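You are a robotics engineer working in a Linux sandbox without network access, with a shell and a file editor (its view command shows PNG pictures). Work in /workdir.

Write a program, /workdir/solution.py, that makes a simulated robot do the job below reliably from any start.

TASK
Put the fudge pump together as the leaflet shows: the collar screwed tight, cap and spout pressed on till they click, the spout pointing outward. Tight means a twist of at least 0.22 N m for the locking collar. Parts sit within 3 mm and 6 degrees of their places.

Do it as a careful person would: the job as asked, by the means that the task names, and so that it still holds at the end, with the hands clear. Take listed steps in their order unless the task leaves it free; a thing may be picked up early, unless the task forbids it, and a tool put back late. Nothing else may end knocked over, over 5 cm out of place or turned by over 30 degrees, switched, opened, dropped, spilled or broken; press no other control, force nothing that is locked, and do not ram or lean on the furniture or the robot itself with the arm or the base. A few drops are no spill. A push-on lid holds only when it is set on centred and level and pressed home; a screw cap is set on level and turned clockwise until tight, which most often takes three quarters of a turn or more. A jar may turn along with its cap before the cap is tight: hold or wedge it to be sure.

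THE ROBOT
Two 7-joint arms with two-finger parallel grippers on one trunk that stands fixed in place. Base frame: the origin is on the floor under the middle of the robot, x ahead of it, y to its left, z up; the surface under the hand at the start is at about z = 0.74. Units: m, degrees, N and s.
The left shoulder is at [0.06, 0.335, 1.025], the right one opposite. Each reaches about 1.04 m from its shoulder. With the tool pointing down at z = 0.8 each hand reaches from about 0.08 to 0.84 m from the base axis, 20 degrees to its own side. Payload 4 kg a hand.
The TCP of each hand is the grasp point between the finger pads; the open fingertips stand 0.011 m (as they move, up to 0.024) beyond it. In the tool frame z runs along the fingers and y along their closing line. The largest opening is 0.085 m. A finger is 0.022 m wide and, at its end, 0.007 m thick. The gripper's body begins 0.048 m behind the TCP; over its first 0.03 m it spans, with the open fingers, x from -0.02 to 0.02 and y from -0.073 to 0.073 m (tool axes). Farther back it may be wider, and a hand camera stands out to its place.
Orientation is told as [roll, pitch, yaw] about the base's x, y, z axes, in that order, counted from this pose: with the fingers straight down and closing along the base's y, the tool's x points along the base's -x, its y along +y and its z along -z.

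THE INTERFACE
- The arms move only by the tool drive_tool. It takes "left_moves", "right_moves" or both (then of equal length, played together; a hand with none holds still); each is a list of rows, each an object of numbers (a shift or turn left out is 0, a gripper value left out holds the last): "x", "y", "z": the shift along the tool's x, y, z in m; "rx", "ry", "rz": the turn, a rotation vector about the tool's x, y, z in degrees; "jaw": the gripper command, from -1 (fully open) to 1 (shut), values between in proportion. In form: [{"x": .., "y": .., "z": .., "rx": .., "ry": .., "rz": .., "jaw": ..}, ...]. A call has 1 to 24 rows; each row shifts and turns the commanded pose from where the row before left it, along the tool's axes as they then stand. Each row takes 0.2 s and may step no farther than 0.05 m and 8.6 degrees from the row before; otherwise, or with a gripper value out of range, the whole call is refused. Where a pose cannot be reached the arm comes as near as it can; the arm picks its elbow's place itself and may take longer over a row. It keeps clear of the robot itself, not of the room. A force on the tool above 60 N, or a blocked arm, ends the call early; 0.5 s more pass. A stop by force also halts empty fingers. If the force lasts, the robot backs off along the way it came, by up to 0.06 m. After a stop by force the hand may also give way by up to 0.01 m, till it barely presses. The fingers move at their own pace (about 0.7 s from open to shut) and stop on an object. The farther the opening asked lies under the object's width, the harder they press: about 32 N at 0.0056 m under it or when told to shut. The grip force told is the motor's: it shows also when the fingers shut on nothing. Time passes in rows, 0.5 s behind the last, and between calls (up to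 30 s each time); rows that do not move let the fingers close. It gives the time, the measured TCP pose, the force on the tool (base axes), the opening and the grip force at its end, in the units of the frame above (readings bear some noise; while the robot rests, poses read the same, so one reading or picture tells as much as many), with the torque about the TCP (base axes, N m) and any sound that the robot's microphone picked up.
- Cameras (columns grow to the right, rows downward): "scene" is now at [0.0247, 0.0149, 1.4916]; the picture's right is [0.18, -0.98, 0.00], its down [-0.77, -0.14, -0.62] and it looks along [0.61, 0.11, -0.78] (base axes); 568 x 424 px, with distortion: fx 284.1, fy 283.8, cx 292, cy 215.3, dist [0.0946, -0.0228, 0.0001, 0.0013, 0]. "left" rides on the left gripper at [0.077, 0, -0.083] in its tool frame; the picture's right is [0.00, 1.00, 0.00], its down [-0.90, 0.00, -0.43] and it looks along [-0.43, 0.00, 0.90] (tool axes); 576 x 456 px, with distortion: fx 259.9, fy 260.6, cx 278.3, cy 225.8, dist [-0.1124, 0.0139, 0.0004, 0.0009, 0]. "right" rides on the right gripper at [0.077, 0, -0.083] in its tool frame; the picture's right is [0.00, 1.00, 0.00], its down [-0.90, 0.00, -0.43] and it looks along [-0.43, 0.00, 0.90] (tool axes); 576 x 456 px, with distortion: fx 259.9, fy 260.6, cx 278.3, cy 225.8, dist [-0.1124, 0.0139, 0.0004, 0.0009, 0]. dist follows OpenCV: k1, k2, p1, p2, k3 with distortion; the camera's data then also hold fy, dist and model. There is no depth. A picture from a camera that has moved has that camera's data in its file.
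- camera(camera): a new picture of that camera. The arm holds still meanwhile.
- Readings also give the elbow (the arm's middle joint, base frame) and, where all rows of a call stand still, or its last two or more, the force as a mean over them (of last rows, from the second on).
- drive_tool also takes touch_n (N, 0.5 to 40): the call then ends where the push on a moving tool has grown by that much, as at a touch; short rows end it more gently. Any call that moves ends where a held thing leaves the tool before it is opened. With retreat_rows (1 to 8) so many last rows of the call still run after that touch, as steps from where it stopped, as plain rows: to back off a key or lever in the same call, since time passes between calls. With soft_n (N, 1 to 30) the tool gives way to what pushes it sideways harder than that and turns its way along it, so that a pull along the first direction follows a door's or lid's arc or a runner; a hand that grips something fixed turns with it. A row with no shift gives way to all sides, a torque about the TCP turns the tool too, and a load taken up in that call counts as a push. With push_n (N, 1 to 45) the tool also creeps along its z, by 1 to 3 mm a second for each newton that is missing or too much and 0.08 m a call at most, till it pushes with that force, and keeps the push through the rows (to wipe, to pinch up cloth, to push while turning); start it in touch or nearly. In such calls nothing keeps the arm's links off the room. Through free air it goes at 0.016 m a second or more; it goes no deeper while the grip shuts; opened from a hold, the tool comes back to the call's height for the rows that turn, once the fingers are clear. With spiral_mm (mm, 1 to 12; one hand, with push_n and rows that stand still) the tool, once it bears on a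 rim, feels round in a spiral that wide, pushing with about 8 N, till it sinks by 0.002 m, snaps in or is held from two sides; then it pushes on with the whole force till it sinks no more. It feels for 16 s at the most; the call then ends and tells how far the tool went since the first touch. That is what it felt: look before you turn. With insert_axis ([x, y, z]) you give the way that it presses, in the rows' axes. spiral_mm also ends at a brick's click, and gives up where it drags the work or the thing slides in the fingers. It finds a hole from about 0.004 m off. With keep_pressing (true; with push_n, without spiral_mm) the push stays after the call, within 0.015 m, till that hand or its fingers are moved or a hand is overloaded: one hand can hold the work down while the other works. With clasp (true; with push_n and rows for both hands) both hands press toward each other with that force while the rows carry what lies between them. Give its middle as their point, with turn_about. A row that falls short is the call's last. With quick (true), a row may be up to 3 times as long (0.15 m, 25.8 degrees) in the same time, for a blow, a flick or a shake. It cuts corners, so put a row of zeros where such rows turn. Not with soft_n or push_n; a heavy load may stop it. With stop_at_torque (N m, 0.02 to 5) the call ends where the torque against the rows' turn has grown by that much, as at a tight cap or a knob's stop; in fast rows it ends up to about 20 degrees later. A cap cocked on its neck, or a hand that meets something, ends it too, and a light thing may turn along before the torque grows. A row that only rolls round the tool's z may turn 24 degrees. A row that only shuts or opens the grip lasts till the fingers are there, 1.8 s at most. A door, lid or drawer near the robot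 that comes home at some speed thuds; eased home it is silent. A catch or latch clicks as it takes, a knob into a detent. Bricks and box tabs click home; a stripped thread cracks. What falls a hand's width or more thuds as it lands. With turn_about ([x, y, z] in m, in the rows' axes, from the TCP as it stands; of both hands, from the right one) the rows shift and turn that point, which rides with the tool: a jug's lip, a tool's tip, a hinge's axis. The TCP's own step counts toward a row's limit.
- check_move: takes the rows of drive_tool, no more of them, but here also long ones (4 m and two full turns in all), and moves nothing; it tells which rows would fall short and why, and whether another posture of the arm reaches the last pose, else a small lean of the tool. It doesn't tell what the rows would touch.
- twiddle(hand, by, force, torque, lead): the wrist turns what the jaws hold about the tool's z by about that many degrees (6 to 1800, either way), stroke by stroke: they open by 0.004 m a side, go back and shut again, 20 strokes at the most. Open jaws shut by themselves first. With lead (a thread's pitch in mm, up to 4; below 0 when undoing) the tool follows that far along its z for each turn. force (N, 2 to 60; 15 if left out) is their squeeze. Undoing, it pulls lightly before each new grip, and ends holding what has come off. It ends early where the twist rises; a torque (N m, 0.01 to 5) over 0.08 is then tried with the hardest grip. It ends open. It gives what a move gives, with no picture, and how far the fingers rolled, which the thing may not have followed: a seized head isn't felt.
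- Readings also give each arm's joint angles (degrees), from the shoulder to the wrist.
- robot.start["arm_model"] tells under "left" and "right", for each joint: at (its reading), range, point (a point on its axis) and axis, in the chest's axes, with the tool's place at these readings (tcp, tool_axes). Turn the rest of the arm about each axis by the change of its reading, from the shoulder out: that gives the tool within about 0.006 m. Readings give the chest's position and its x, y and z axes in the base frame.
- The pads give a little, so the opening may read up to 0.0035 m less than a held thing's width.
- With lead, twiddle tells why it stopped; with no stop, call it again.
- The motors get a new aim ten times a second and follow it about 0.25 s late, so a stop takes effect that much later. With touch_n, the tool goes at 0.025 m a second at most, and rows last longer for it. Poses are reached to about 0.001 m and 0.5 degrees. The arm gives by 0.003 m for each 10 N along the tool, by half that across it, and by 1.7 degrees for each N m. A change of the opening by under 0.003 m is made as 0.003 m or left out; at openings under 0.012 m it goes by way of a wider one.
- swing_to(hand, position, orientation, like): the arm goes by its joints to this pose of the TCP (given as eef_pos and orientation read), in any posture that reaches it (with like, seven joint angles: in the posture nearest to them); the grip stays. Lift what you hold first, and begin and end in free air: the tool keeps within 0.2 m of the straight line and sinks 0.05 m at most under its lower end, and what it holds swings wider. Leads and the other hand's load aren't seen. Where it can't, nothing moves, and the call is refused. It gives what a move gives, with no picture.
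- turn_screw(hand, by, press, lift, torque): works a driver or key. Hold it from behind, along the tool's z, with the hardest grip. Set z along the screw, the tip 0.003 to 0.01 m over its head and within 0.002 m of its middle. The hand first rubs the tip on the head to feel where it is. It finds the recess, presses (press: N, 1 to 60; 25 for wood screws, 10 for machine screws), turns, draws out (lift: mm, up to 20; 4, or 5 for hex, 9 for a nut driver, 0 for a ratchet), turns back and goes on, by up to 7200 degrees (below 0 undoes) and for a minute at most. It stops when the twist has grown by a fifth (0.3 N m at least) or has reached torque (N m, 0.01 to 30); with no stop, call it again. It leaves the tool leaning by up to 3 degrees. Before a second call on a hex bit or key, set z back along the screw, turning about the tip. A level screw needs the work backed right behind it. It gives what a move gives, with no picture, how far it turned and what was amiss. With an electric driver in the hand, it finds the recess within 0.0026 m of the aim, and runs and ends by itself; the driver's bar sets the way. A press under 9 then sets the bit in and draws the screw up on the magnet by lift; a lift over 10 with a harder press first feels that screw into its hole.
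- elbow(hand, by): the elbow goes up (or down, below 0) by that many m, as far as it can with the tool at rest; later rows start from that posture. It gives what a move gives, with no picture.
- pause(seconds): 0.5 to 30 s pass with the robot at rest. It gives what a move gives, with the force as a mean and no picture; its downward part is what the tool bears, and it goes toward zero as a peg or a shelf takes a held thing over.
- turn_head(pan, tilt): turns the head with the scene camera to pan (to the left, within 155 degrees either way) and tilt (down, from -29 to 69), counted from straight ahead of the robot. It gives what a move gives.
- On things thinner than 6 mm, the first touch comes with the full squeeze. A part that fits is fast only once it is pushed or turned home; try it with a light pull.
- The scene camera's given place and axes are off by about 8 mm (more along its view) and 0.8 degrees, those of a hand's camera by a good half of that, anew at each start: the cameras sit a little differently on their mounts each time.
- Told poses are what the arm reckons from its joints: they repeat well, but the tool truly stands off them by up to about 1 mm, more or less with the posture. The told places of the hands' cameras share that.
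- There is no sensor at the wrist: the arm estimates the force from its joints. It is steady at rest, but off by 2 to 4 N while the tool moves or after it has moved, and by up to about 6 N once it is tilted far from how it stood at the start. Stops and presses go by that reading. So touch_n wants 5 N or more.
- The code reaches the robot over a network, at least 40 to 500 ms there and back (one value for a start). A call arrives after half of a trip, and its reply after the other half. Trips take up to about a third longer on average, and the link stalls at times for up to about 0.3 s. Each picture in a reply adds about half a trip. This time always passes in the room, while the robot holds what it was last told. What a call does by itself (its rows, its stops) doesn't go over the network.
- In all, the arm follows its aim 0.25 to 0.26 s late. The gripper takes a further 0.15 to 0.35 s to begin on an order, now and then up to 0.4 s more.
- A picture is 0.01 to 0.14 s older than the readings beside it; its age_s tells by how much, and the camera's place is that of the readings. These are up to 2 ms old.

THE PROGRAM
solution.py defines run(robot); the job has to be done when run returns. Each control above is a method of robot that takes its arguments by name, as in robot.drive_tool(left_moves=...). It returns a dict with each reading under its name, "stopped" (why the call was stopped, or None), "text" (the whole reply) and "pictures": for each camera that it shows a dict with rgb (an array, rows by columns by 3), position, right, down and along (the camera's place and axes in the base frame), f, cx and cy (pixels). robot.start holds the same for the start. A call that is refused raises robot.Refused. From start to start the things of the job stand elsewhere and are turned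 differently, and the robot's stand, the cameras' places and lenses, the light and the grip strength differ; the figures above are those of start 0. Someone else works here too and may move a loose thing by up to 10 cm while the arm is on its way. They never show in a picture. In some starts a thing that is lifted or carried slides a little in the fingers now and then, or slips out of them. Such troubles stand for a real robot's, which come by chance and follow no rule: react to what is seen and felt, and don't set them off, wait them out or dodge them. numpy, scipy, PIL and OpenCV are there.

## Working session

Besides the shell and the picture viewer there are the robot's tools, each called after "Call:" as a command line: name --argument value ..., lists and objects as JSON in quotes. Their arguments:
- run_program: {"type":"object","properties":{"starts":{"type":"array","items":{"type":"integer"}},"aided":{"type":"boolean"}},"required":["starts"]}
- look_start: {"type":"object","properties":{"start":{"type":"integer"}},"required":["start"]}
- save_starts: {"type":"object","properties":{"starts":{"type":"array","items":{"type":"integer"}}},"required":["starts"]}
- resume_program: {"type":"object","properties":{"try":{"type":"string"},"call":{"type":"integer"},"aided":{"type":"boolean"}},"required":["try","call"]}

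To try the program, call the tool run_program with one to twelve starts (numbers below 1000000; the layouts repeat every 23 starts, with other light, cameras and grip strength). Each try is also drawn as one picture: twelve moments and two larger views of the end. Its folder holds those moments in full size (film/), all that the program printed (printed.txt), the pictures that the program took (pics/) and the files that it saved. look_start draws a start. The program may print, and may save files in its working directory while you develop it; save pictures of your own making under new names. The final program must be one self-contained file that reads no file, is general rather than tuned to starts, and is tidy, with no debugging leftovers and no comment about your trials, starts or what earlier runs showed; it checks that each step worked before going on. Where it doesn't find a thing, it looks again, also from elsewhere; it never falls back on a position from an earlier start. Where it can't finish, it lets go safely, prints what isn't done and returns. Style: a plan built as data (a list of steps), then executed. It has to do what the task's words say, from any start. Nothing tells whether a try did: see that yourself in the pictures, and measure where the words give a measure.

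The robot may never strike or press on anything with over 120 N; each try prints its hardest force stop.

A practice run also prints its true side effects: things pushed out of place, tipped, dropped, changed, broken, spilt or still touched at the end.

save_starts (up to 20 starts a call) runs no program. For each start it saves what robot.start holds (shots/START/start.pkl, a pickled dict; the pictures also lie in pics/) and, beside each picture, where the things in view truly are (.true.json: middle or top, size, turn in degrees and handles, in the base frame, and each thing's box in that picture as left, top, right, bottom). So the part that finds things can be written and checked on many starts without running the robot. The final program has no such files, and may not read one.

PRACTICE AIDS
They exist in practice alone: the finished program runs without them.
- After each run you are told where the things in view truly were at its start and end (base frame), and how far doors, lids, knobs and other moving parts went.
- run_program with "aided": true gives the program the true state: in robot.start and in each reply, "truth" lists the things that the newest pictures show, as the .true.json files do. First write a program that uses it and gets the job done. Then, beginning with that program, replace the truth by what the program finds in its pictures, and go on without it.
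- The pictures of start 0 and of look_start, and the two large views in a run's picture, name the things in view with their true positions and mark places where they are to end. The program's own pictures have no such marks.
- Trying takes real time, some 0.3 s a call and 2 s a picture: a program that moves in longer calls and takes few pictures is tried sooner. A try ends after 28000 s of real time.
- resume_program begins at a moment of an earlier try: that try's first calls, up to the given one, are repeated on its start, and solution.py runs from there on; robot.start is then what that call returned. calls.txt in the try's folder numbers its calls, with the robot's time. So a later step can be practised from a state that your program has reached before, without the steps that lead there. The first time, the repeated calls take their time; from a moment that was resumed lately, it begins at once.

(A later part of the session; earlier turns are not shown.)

```bash
cd /workdir && wc -l src/* solution.py && ls runs 2>/dev/null | tail -5; ls
```

```text
   105 src/00_geometry.py
   231 src/10_shapes.py
   225 src/20_vision.py
   292 src/25_search.py
   236 src/30_arm.py
   194 src/40_planning.py
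   448 src/50_job.py
    83 src/60_plan.py
  1917 solution.py
  3731 total
033_start3019
033_start3020
033_start3021
033_start3022
033_start3024
dev
dump.py
pics
runs
shots
solution.py
src
start0
```

```bash
cd /workdir && cat src/00_geometry* src/10_shapes* src/40_planning*
```

```text
"""Puts the fudge pump together as its leaflet shows.

The hand cameras find each part by matching the outline of a model against the edges in their pictures. The steps
are listed in PLAN, at the end of this file; each is checked by sight, feel or sound, and tried again if need be.
Poses are 4 x 4 matrices in the base frame. Lengths are in metres unless said otherwise, angles in degrees.
"""
from dataclasses import dataclass
from functools import cached_property
from itertools import product

import cv2
import numpy as np
from scipy.spatial.transform import Rotation

X, Y, Z = np.eye(3)
MM = 0.001
TABLE = 0.740
BOARD = 8 * MM
OPEN = 85 * MM


# ---------------------------------------------------------------- geometry

def turn(axis, angle):
    """Rotation matrices about unit axes, by angles in degrees."""
    vector = np.asarray(axis, float) * np.asarray(angle, float)[..., None]
    return Rotation.from_rotvec(vector.reshape(-1, 3), degrees=True).as_matrix().reshape(vector.shape + (3,))


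def frame(rotation=np.eye(3), place=(0, 0, 0)):
    """4 x 4 poses from rotations and places."""
    rotation, place = np.asarray(rotation, float), np.asarray(place, float)
    pose = np.zeros(np.broadcast_shapes(rotation.shape[:-2], place.shape[:-1]) + (4, 4))
    pose[..., :3, :3], pose[..., :3, 3], pose[..., 3, 3] = rotation, place, 1
    return pose


def shift(by):
    return frame(place=by)


def spin(angle):
    return frame(turn(Z, angle))


def inverse(pose):
    return np.linalg.inv(pose)


def carry(pose, points):
    """Points (n x 3) taken along by one pose or by a stack of poses."""
    return points @ np.swapaxes(pose[..., :3, :3], -1, -2) + pose[..., None, :3, 3]


def unit(vectors):
    return vectors / (np.linalg.norm(vectors, axis=-1, keepdims=True) + 1e-12)


def tilt(pose):
    """Angle between a pose's z and the vertical."""
    return np.degrees(np.arccos(np.clip(pose[..., 2, 2], -1, 1)))


def square(pose):
    """Whether a pose's z is plumb or level."""
    return tilt(pose).round() % 90 == 0


def heading(vector):
    return np.degrees(np.arctan2(vector[..., 1], vector[..., 0]))


def wrapped(angle):
    return (angle + 180) % 360 - 180


def aligned(source, target):
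    """The least rotation that takes one unit vector to another."""
    axis = np.cross(source, target)
    size = np.linalg.norm(axis)
    return turn(axis / size if size > 1e-9 else X, np.degrees(np.arctan2(size, source @ target)))


def levelled(pose):
    return frame(aligned(pose[:3, 2], Z) @ pose[:3, :3], pose[:3, 3])


def nudged(pose, step, pivot):
    """Poses shifted by step[:3] and turned by the rotation vector step[3:] about their own point pivot."""
    rotation = turn(step[..., 3:], np.degrees(1)) @ pose[..., :3, :3]
    return frame(rotation, pose[..., :3, 3] + step[..., :3] + (pose[..., :3, :3] - rotation) @ pivot)


def leaning(bearing, lean):
    """Tool axes with the camera's side toward bearing and the fingers swung that way from straight down."""
    return turn(Z, bearing) @ turn(Y, -np.asarray(lean, float)) @ np.diag([1.0, -1, -1])


def spread(count):
    """Directions spread evenly over the sphere, from the top down."""
    k = np.arange(count) + 0.5
    z = 1 - 2 * k / count
    return np.c_[np.sqrt(1 - z * z) * np.cos(2.39996 * k), np.sqrt(1 - z * z) * np.sin(2.39996 * k), z]


# ---------------------------------------------------------------- what the things look like

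class Shape:
    """Solids and visible edges of a rigid thing in its own frame. The builders take millimetres.

    An edge sample is a point, a tangent and a radius: with a radius, the edge is the outline of a round
    surface about that point and tangent, and so moves with the viewpoint.
    """
    SIGHTS = spread(400)

    def __init__(self, colour="plain", spacing=3.0, sparkle=0.0):
        self.colour, self.spacing, self.sparkle = colour, spacing, sparkle
        self.edges = np.zeros((0, 7))
        self.solids = []
        self.sketches = {}

    def _samples(self, points, tangents, radius=0.0):
        tangents = np.broadcast_to(unit(np.asarray(tangents, float)), points.shape)
        for signed in {radius, -radius}:
            self.edges = np.r_[self.edges, np.c_[points * MM, tangents, np.full(len(points), signed * MM)]]
        return self

    def solid(self, kind, centre, half, rotation=np.eye(3)):
        self.solids.append((kind, frame(rotation, np.multiply(centre, MM)), np.multiply(half, MM)))
        return self

    def line(self, a, b, radius=0.0):
        a, b = np.asarray(a, float), np.asarray(b, float)
        count = max(1, round(np.linalg.norm(b - a) / self.spacing))
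        return self._samples(a + np.outer((np.arange(count) + 0.5) / count, b - a), b - a, radius)

    def rim(self, z, radius, x=0, y=0, wire=0.0):
        spokes = turn(Z, np.linspace(0, 360, max(16, round(6.3 * radius / self.spacing)), endpoint=False)) @ X
        return self._samples(spokes * radius + (x, y, z), np.cross(Z, spokes), wire)

    def drum(self, low, high, radius, x=0, y=0, rims=(0, 1)):
        for end in rims:
            self.rim((low, high)[end], radius, x, y)
        return self.pipe([(x, y, low), (x, y, high)], radius)

    def pipe(self, path, radius):
        path = np.asarray(path, float)
        for a, b in zip(path, path[1:]):
            self.solid("drum", (a + b) / 2, (radius, radius, np.linalg.norm(b - a) / 2), aligned(Z, unit(b - a)))
            self.line(a, b, radius)
        return self

    def halo(self, z, radius, count):
        return self._samples(np.tile(Z * z, (count, 1)), spread(2 * count)[:count], radius)

    def ball(self, radius, count=24):
        return self.halo(radius, radius, count).solid("ball", Z * radius, (radius,) * 3)

    def coil(self, height, radius, wire, turns):
        wound = np.linspace(0, turns, 24 * turns)
        rise = np.interp(wound, [0.75, turns - 0.75], [wire, height - wire])
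        path = turn(Z, 360 * wound) @ X * radius + np.outer(rise, Z)
        self._samples(path, np.gradient(path, axis=0))
        return self.solid("cage", Z * height / 2, (radius + wire, radius + wire, height / 2))

    def block(self, x, y, z):
        corners = [(x[0], y[0], z[1]), (x[1], y[0], z[1]), (x[1], y[1], z[1]), (x[0], y[1], z[1])]
        for a, b in zip(corners, corners[1:] + corners[:1]):
            self.line(a, b)
        return self.solid("block", np.mean([x, y, z], 1), np.ptp([x, y, z], axis=1) / 2)

    def plus(self, other, pose, edges=True):
        """A new shape of this and another; without its edges, the other only hides things."""
        both = Shape(self.colour, self.spacing, self.sparkle)
        moved = np.c_[carry(pose, other.edges[:, :3]), other.edges[:, 3:6] @ pose[:3, :3].T, other.edges[:, 6]]
        both.edges = np.r_[self.edges, moved] if edges else self.edges
        both.solids = self.solids + [(kind, pose @ place, half) for kind, place, half in other.solids]
        return both

    @cached_property
    def hulls(self):
        """Points that span each solid."""
        disc = np.r_[turn(Z, np.arange(0, 360, 22.5)) @ X, np.zeros((1, 3))]
        forms = {"block": np.array(list(product(np.linspace(-1, 1, 7), repeat=3))), "ball": spread(40)}
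        return [carry(place, forms.get(kind, np.r_[disc - Z, disc, disc + Z]) * half)
                for kind, place, half in self.solids]

    @cached_property
    def skin(self):
        return np.concatenate(self.hulls)

    def hides(self, points, eye):
        """Which points lie behind this shape's round solids for an eye."""
        hidden = np.zeros(len(points), bool)
        for kind, place, half in self.solids:
            if kind == "drum":
                start = (points - place[:3, 3]) @ place[:3, :3]
                way = (eye - points) @ place[:3, :3] + 1e-12
                radius, reach = half[0] - 0.4 * MM, half[2] - 0.2 * MM
                a, b = (way[:, :2] ** 2).sum(1), (start[:, :2] * way[:, :2]).sum(1)
                chord = b * b - a * ((start[:, :2] ** 2).sum(1) - radius ** 2)
                root = np.sqrt(np.maximum(chord, 0))
                ends = np.sort([(-reach - start[:, 2]) / way[:, 2], (reach - start[:, 2]) / way[:, 2]], axis=0)
                entry = np.maximum(np.maximum((-b - root) / a, ends[0]), 0)
                hidden |= (chord > 0) & (entry < np.minimum((root - b) / a, ends[1]))
        return hidden

    def outline(self, eye):
        """Points and tangents of the edges that an eye sees; of a dark thing, only its silhouette."""
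        points, tangents, radius = self.edges[:, :3], self.edges[:, 3:6], self.edges[:, 6:]
        sight = eye - points
        across = sight - tangents * (sight * tangents).sum(1, keepdims=True)
        sine = np.minimum(np.abs(radius) / (np.linalg.norm(across, axis=1, keepdims=True) + 1e-9), 1)
        across = unit(across)
        points = points + np.abs(radius) * sine * across + radius * np.sqrt(1 - sine ** 2) * np.cross(tangents, across)
        seen = ~self.hides(points, eye) & (np.abs((unit(sight) * tangents).sum(1)) < 0.95)
        if self.colour == "dark":
            seen &= ~self.hides(points, 2 * points - eye)
        return points[seen], tangents[seen]

    def seen_from(self, pose, view):
        """A shape that has just the edges that a view shows of this one at a pose."""
        seen = Shape(self.colour)
        seen.edges = np.pad(np.hstack(self.outline((inverse(pose) @ view.pose)[:3, 3])), ((0, 0), (0, 1)))
        return seen

    def sketch(self, eyes, count):
        """For each eye, so many samples of the outline from the nearest stock viewpoint."""
        middle = self.edges[:, :3].mean(0)
        sights, which = np.unique(np.argmax((eyes - middle).astype("f") @ self.SIGHTS.T.astype("f"), 1),
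                                  return_inverse=True)
        for sight in sights:
            if (sight, count) not in self.sketches:
                samples = np.hstack(self.outline(middle + 0.25 * self.SIGHTS[sight]))
                samples = samples if len(samples) else self.edges[:, :6]
                self.sketches[sight, count] = samples[np.linspace(0, len(samples) - 1, count).astype(int)].astype("f")
        return np.array([self.sketches[sight, count] for sight in sights])[which]

    def distance(self, points, count=None):
        """Signed distance from points to the solids, or to the first so many of them."""
        least = np.full(points.shape[:-1], np.inf)
        for kind, place, half in self.solids[:count]:
            local = np.abs((points - place[:3, 3]) @ place[:3, :3])
            if kind == "block":
                beyond = local - half
            elif kind == "ball":
                beyond = np.linalg.norm(local, axis=-1, keepdims=True) - half[0]
            else:
                beyond = np.stack([np.hypot(local[..., 0], local[..., 1]) - half[0], local[..., 2] - half[2]], -1)
            least = np.minimum(least, np.linalg.norm(np.maximum(beyond, 0), axis=-1) + np.minimum(beyond.max(-1), 0))
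        return least


def leaflet_shape():
    """A tent card: x runs from the middle of its front foot to the back."""
    sheet = Shape(spacing=10).block((0, 300), (-210, 210), (-2, 0)).line((99, -202, 0), (99, 202, 0))
    columns = ((-202, 8, 290), (-101, 99, 290), (-51, 8, 99), (0, 99, 290), (101, 8, 290), (202, 8, 290))
    for column, low, high in columns:
        sheet.line((low, column, 0), (high, column, 0))
    return Shape().plus(sheet, frame(turn(Y, -62))).solid("block", (167, 0, 132), (2, 210, 135), turn(Y, -11))


def board_shape(length, width, ribs, studs):
    board = Shape("teal", 8).block((-length / 2, length / 2), (-width / 2, width / 2), (0, 8))
    for x, y, height in ribs:
        board.block(x, y, (8, height))
    for x, y, radius, height in studs:
        board.drum(8, height, radius, x, y, rims=(1,))
    return board


BODY = (Shape(spacing=4).drum(0, 8, 58).drum(8, 96, 21.7, -12, rims=()).drum(96, 100, 27.4, -12)
        .drum(100, 116, 22.2, -12, rims=(1,)).rim(116, 17.4, -12).drum(8, 114, 10.5, 34, rims=(1,)).rim(114, 7.5, 34))
BALL = Shape(sparkle=2).ball(8, 10).halo(12, 4.4, 10).halo(12, 2, 10)    # with the lamps' glint in its upper half
SPRING = Shape(sparkle=0.5).coil(50, 15.7, 1.1, 7).rim(1.1, 15.7, wire=1.8).rim(48.9, 15.7, wire=1.8)
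PLUNGER = Shape().drum(0, 18, 16.9).drum(18, 116.5, 5.8, rims=(1,))
COVER = Shape(spacing=5).drum(0, 3, 70, rims=(1,)).rim(3, 22.6, -6.5).rim(3, 11, 39.5).drum(3, 19, 7.3, -54.5)
COLLAR = Shape().drum(0, 19.5, 26.6).drum(19.5, 34, 19.5, rims=(1,)).rim(34, 6.7)
RING = Shape("yellow").drum(0, 14, 13).rim(14, 6.5).rim(0, 6.5)
CAP = Shape("dark").drum(0, 17.5, 11.4, rims=(0,)).drum(17.5, 29, 18.7).solid("drum", (0, 0, 30), (10, 10, 3))
RISER = Shape().drum(0, 21, 14.5).rim(0, 11.3).rim(11, 14.5).pipe([(0, 0, 21), (0, 0, 52)], 5.9)
SPOUT = (Shape().plus(RISER, frame())
         .pipe([(0, 0, 52), (3.5, 0, 58.7), (10, 0, 62), (42, 0, 63.3), (50, 0, 59.5), (56, 0, 42)], 5.9))
SMALL_BOARD = board_shape(220, 160, [((78, 82), (34, 50), 64)],
                          [(-76, 38, 18, 13), (-8, 42, 4, 15), (46, 42, 9.5, 17), (-72, -48, 9, 14.5),
                           (-24, -48, 7.5, 14.5), (26, -49, 4, 15), (76, -49, 4, 15)])
LARGE_BOARD = board_shape(230, 170, [((-81, -3), (32, 40), 16), ((-81, -3), (-40, -32), 16)],
                          [(75, 43, 22, 22), (75, -43, 10, 20)])
LEAFLET = leaflet_shape()
ROD = Shape(spacing=2).drum(-30, -1.5, 5.8, rims=(1,))
FINISHED = Shape().drum(100, 119, 70, -5.5).drum(119, 138, 27, -12).drum(138, 209, 19, -12)
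BARREL, TUBE = -12, 34
NECK_TOP, TUBE_TOP, ROD_TOP = 116, 114, 190


def fingertip(opening):
    """How far the fingertips stand beyond the TCP."""
    return np.interp(opening, [0, 0.02, 0.04, 0.06, OPEN], [0.0241, 0.0242, 0.0225, 0.0189, 0.011])


def hand_pieces(opening):
    """Points on each convex piece of the gripper in the tool frame; the two pads come first."""
    y, tip = opening / 2 / MM, fingertip(opening) / MM
    bend = np.interp(opening, [0, OPEN], [0, 1])
    knee = np.array([54 + 9 * bend, -62 - 22 * bend])
    profiles = [(11, [(y, tip), (y + 7, tip), (y + 13, tip - 37), (y, tip - 37)]),
                (13.5, [(y + 1, tip - 37), (y + 15, tip - 33), (y + 32, tip - 49), (y + 24, tip - 59)]),
                (19.5, [(y + 1, tip - 41), (y + 14, tip - 41), (20, -79), (6, -73)]),
                (13.5, [(y + 19, tip - 48), (y + 32, tip - 49), knee + (8, 0), knee - (8, 4)]),
                (20, [(0, -48), (24, -48), (37, -78), (0, -78)])]
    pieces = []
    for half, corners in profiles:
        corners = np.array(corners, float)
        spacing = 8 if pieces else 6
        ring = np.concatenate([np.linspace(a, b, int(np.linalg.norm(b - a) / spacing) + 1, endpoint=False)
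                               for a, b in zip(corners, np.roll(corners, -1, 0))])
        side = np.array([(x, *point) for x in np.linspace(-half, half, 3 if pieces else 5) for point in ring]) * MM
        pieces += [side, side * (1, -1, 1)]
    return pieces


def hand_spheres(opening):
    """Spheres (centre and radius) that stand for the gripper, its camera and the wrist, with their safety margins."""
    fingers = [np.c_[piece, np.full(len(piece), MM if k < 2 else 2.5 * MM)]
               for k, piece in enumerate(hand_pieces(opening))]
    wrist = [(0, 0, -110, 42), (0, 0, -150, 47), (0, 0, -200, 50), (0, 0, -255, 52), (77, 12, -94, 24),
             (77, -12, -94, 24), (45, 0, -108, 26), (55, 0, -160, 30), (-48, 0, -112, 26)]
    return np.concatenate(fingers + [np.array(wrist) * MM])


def placed(poses, spheres):
    """Spheres taken along by a stack of poses."""
    centres = carry(poses, spheres[:, :3])
    return np.concatenate([centres, np.broadcast_to(spheres[:, 3:], centres.shape[:-1] + (1,))], -1)


# ---------------------------------------------------------------- choosing poses and ways

HOVER = 12 * MM       # how high over a mouth a part arrives, even if it sags
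CRUISE = 0.88         # nothing that stands loose on the table is this high
LEANS = (0, 12, 24, 35, 45, 60, 75, 82, 90, *range(105, 346, 15))


@dataclass
class Choice:
    """One way to do something with an arm."""
    cost: float = np.inf
    arm: Arm = None
    swivel: float = 0
    tool: np.ndarray = None
    index: int = 0


def cheapest(choices):
    return min(choices, key=lambda choice: choice.cost, default=Choice())


def holds(handle):
    """Tool poses that hold a handle from bearing 0, with their costs."""
    tip, axis = fingertip(handle.width * MM), np.outer(np.linspace(*handle.span, 16), Z) * MM
    lean, low, back = np.array(list(product(LEANS, handle.lows, (0, 4, 7, -3))), float).T
    height = low + 11 * (np.abs(np.cos(np.radians(lean))) + np.abs(np.sin(np.radians(lean))))
    tools = backed(frame(leaning(0, lean), np.c_[-back, 0 * back, height] * MM), tip - 11 * MM)
    x, _, z = np.moveaxis(carry(inverse(tools), axis), 2, 0)
    purchase = np.clip(np.min([11 * MM - np.abs(x), tip - z, z - tip + 37 * MM], 0), 0, 5 * MM).sum(1)
    purchase /= purchase.max()
    unhandy = 4 if handle.lean is None else np.abs(wrapped(lean - handle.lean)) / 12
    costs = np.minimum(unhandy, 4) + np.abs(back) / 5 + 3 * (1 - purchase)
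    return tools[purchase > 0.3], costs[purchase > 0.3]


def stood_back(tools):
    """Poses from which the camera sees what lies under the held part."""
    return shift(-0.045 * (tools[..., :3, 0] + tools[..., :3, 2]) * (1, 1, 0)) @ tools


class Planner:
    def __init__(self, scene, arms):
        self.scene, self.arms = scene, arms
        self.random, self.whim = np.random.default_rng(0), 0.0

    def whims(self, count):
        """Random costs, so that a step that is tried again is tried differently."""
        return self.whim * self.random.random(count)

    def crowding(self, tools, opening, skip=()):
        """The cost of coming to tool poses with the fingers so far open: infinite if the hand would touch."""
        hand = hand_spheres(opening)
        costs = np.where(self.scene.room(tools, hand, skip) >= 0, 0, np.inf)
        free = tools[costs == 0]
        way = self.scene.room(np.array([backed(free, by) for by in (0.008, 0.02, 0.035, OUTLOOK)]), hand, skip)
        astray = self.scene.room(shift(3 * MM * np.array([X, -X, Y, -Y]))[:, None] @ free, hand, skip)
        costs[costs == 0] = np.where(way.min(0) >= 0, np.maximum(-astray.min(0), 0) / MM * 1.5, np.inf)
        return costs + self.whims(len(tools))

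    def options(self, arms, stations, costs, skip=()):
        """For each arm and each tool pose of the first station, the best way through all stations."""
        usable, choices = np.flatnonzero(np.isfinite(costs)), []
        for arm in arms if len(usable) else ():
            totals = []
            for swivel in arm.SWIVELS:
                joints, awkward = map(np.array, zip(*[arm.solve(station[usable], swivel) for station in stations]))
                smooth = np.abs(np.diff(joints, axis=0)).max(axis=(0, 2), initial=0) < 90
                gaps = np.min([self.scene.clearance(arm.forearm(way), skip) for way in joints], 0)
                total = costs[usable] + awkward.max(0) + 40 * np.maximum(0.07 - gaps, 0)
                totals.append(np.where(smooth & (gaps > 0.022), total, np.inf))
            choices += [Choice(total.min(), arm, arm.SWIVELS[total.argmin()], stations[0][k], k)
                        for k, total in zip(usable, np.transpose(totals)) if np.isfinite(total.min())]
        return choices

    def seat_goal(self, part, handle, _):
        seat = part.seat
        rise = (seat.mouths[0] - seat.end) * MM + HOVER + SAG * handle.levers(part.shape.skin).max()
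        return Goal(self.scene.pump.pose @ seat.local(seat.end, seat.yaws), seat.yaw_cost * np.abs(seat.yaws), rise)

    def table_goal(self, part, handle, held):
        """Ways to rest a held part on free places of the table."""
        axis = (held @ handle.pose)[:3, 2]
        lean = np.degrees(np.arctan2(axis[0], -axis[2]))
        leans = [(wrapped(lean + side * rest), 2 * rank) for rank, rest in enumerate(handle.rests) for side in (1, -1)]
        lean, unsteady = min(leans, key=lambda option: option[1] + 10 * (not -50 < option[0] < 65))
        poses = frame(leaning(np.arange(0, 360, 30), lean)) @ held
        skins = carry(poses, part.shape.skin)
        middles = (skins.min(1) + skins.max(1)) / 2
        middles[:, 2] = skins[..., 2].min(1)
        radius = np.linalg.norm((skins[0] - middles[0])[:, :2], axis=1).max()
        places = np.array(list(product(np.arange(0.39 + radius, 0.7, 0.02), np.arange(-0.4, 0.5, 0.02), [TABLE])))
        spokes = turn(Z, np.arange(0, 360, 15)) @ X
        costs = 5 * np.linalg.norm(places[:, :2] - (0.5, self.scene.pump.pose[1, 3]), axis=1)
        for reach, height, cost in ((radius / 3, 0.012, 50), (radius, 0.012, 50), (radius + 0.02, 0.012, 2),
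                                    (radius + 0.05, 0.06, 2), (radius + 0.07, 0.11, 2)):
            ring = places[:, None] + reach * spokes + height * Z
            costs += cost * (self.scene.clearance(np.dstack([ring, np.full(ring.shape[:2], 0.011)]), [part]) < 0)
        best = np.argsort(costs + self.whims(len(costs)))[:3]
        poses = shift(places[best, None] - middles) @ poses
        return Goal(poses.reshape(-1, 4, 4), np.repeat(costs[best], len(middles)) + unsteady, 0.04)

    def placing(self, arm, part, handle, held, goal):
        """The best of a goal's poses for a part that sits so in the hand."""
        tools = goal.poses @ inverse(held)
        costs = goal.costs + self.crowding(tools, handle.width * MM + SLACK, [part])
        over = raised(tools, goal.rise)
        return cheapest(self.options([arm], [backed(tools, STANDOFF), tools, over, stood_back(over)], costs, [part]))

    def grasps(self, part, handles):
        """Ways to take a part, the best first: choice, handle, the part's pose, and a mark that like grasps share."""
        poses, grasps = [part.pose], []
        if part.flips and tilt(part.pose) > 45:
            poses.append(part.pose @ frame(turn(X, 180), part.shape.skin[:, 2].max() * Z))
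        for pose, handle in product(poses, handles):
            forms, costs = holds(handle)
            stretch = pose @ handle.pose
            bearings = np.array(handle.bearings or heading(stretch[2, :3]) + np.arange(0, 360, 15))
            tools = (stretch @ spin(bearings) @ forms[:, None]).reshape(-1, 4, 4)
            costs = np.add.outer(costs, 0.4 * bool(handle.bearings) * np.arange(len(bearings))).ravel()
            steep = np.flatnonzero(tools[:, 2, 2] < -0.55)
            tools, kinds = tools[steep], steep // len(bearings) if part.round else steep
            costs = costs[steep] + self.crowding(tools, handle.width * MM + SLACK) + 2 * np.abs(tools[:, 2, 1])
            grasps += [(choice, handle, pose, (choice.arm, handle, kinds[choice.index]))
                       for choice in self.options(self.arms, [tools, backed(tools, OUTLOOK)], costs)]
        return sorted(grasps, key=lambda grasp: grasp[0].cost)

    def picking(self, part, aside=False):
        """The best grasp from which a part can be brought to its seat, or else aside to a free place."""
        handles = [handle for handle in part.handles if aside or handle.lean is not None]
        best, least, tried = None, np.inf, set()
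        for choice, handle, pose, kind in self.grasps(part, handles):
            if choice.cost >= least or len(tried) > (20 if best else 150):
                break
            if kind not in tried:
                tried.add(kind)
                held = inverse(choice.tool) @ pose
                goal = (self.table_goal if aside else self.seat_goal)(part, handle, held)
                total = choice.cost + self.placing(choice.arm, part, handle, held, goal).cost
                if total < least:
                    best, least = (choice, handle, pose), total
        return best

    def viewpoints(self, point, skip, count, straight=False):
        """Places well apart, or straight above a point, from which one hand's camera sees it."""
        arm = min(self.arms, key=lambda arm: np.linalg.norm(arm.shoulder - point) + 0.04 * arm.parked)
        bearing = heading(point - arm.shoulder)
        offsets = ((0,), (0,)) if straight else ((-0.13, -0.06, 0, 0.04), (-0.07, 0, 0.07))
        lean, ahead, aside, height = np.array(list(product((15, 35, 55), *offsets, (0.995, 1.03, 1.07, 1.11)))).T
        eyes = np.c_[ahead, aside, height] @ turn(Z, bearing).T + point * (1, 1, 0)
        tools = frame(leaning(bearing, lean), eyes) @ shift(-MOUNT[:3, 3])
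        sight = carry(inverse(tools @ MOUNT), point[None])[:, 0]
        rays = np.linspace(point + 0.02 * unit(eyes - point), eyes, 30, axis=1)
        blocked = self.scene.clearance(np.dstack([rays, np.full(rays.shape[:2], 0.008)]), skip) < 0
        costs = 15 * (height - 0.995) + (lean - 15) / 30 + 3 * blocked + self.whims(len(tools))
        across, down = sight[:, :2].T / sight[:, 2]
        costs[(np.abs(across) > 0.55) | (down < -0.3) | (down > 0.4)] += 4
        costs[self.scene.room(tools, hand_spheres(OPEN)) < 0.02] = np.inf
        choices, chosen = self.options([arm], [tools], costs), []
        while choices and len(chosen) < count:
            chosen.append(min(choices, key=lambda choice: choice.cost + sum(
                40 * max(0.13 - np.linalg.norm(eyes[choice.index] - eyes[other.index]), 0) for other in chosen)))
        return chosen

    def gaps(self, arm, way):
        """Clearance and lowest point of the arm and its load at rows of joint angles."""
        hand = placed(arm.forward(way)[0], arm.bulk())
        return (self.scene.clearance(np.concatenate([hand, arm.forearm(way)], 1), [arm.load]),
                (hand[..., 2] - hand[..., 3]).min(1))

    def route(self, arm, goal, swivel):
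        """Joint angles to pass on the way to a tool pose: up, across, and down."""
        joints, cost = arm.solve(goal[None], swivel)
        if not np.isfinite(cost[0]):
            raise Setback("that place is out of reach")
        ends, tools = np.array([arm.joints, joints[0]]), np.array([arm.pose, goal])
        end_gaps, lowest = self.gaps(arm, ends)
        inward = unit((arm.shoulder - tools[:, :3, 3]) * (1, 1, 0))
        best, most = None, 0
        levels, pulls = CRUISE + np.arange(0, 0.17, 0.03), (0, 0.06, 0.12, 0.2)
        for level, *pull in sorted(product(levels, pulls, pulls), key=sum):
            moves = np.outer(np.maximum(level - lowest, 0), Z) + np.c_[pull] * inward
            vias = np.array([arm.solve(via[None], end[2])[0][0] for via, end in zip(shift(moves) @ tools, ends)])
            vias = np.clip(ends + wrapped(vias - ends), arm.low, arm.high)
            across = np.linspace(*vias, int(np.abs(vias[1] - vias[0]).max() / 4) + 3)
            gaps, heights = self.gaps(arm, np.r_[np.linspace(ends, vias, 10).reshape(-1, 7), across])
            safe = min((gaps[:20].reshape(-1, 2) - np.minimum(end_gaps - 2 * MM, 5 * MM)).min() * 8 + 5 * MM,
                       gaps[20:].min(), heights[20:].min() - CRUISE + 0.03)
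            if safe > most:
                best, most = [*vias, ends[1]], safe
            if safe >= 0.018:
                break
        if best is None:
            raise Setback("there is no free way")
        return best
```

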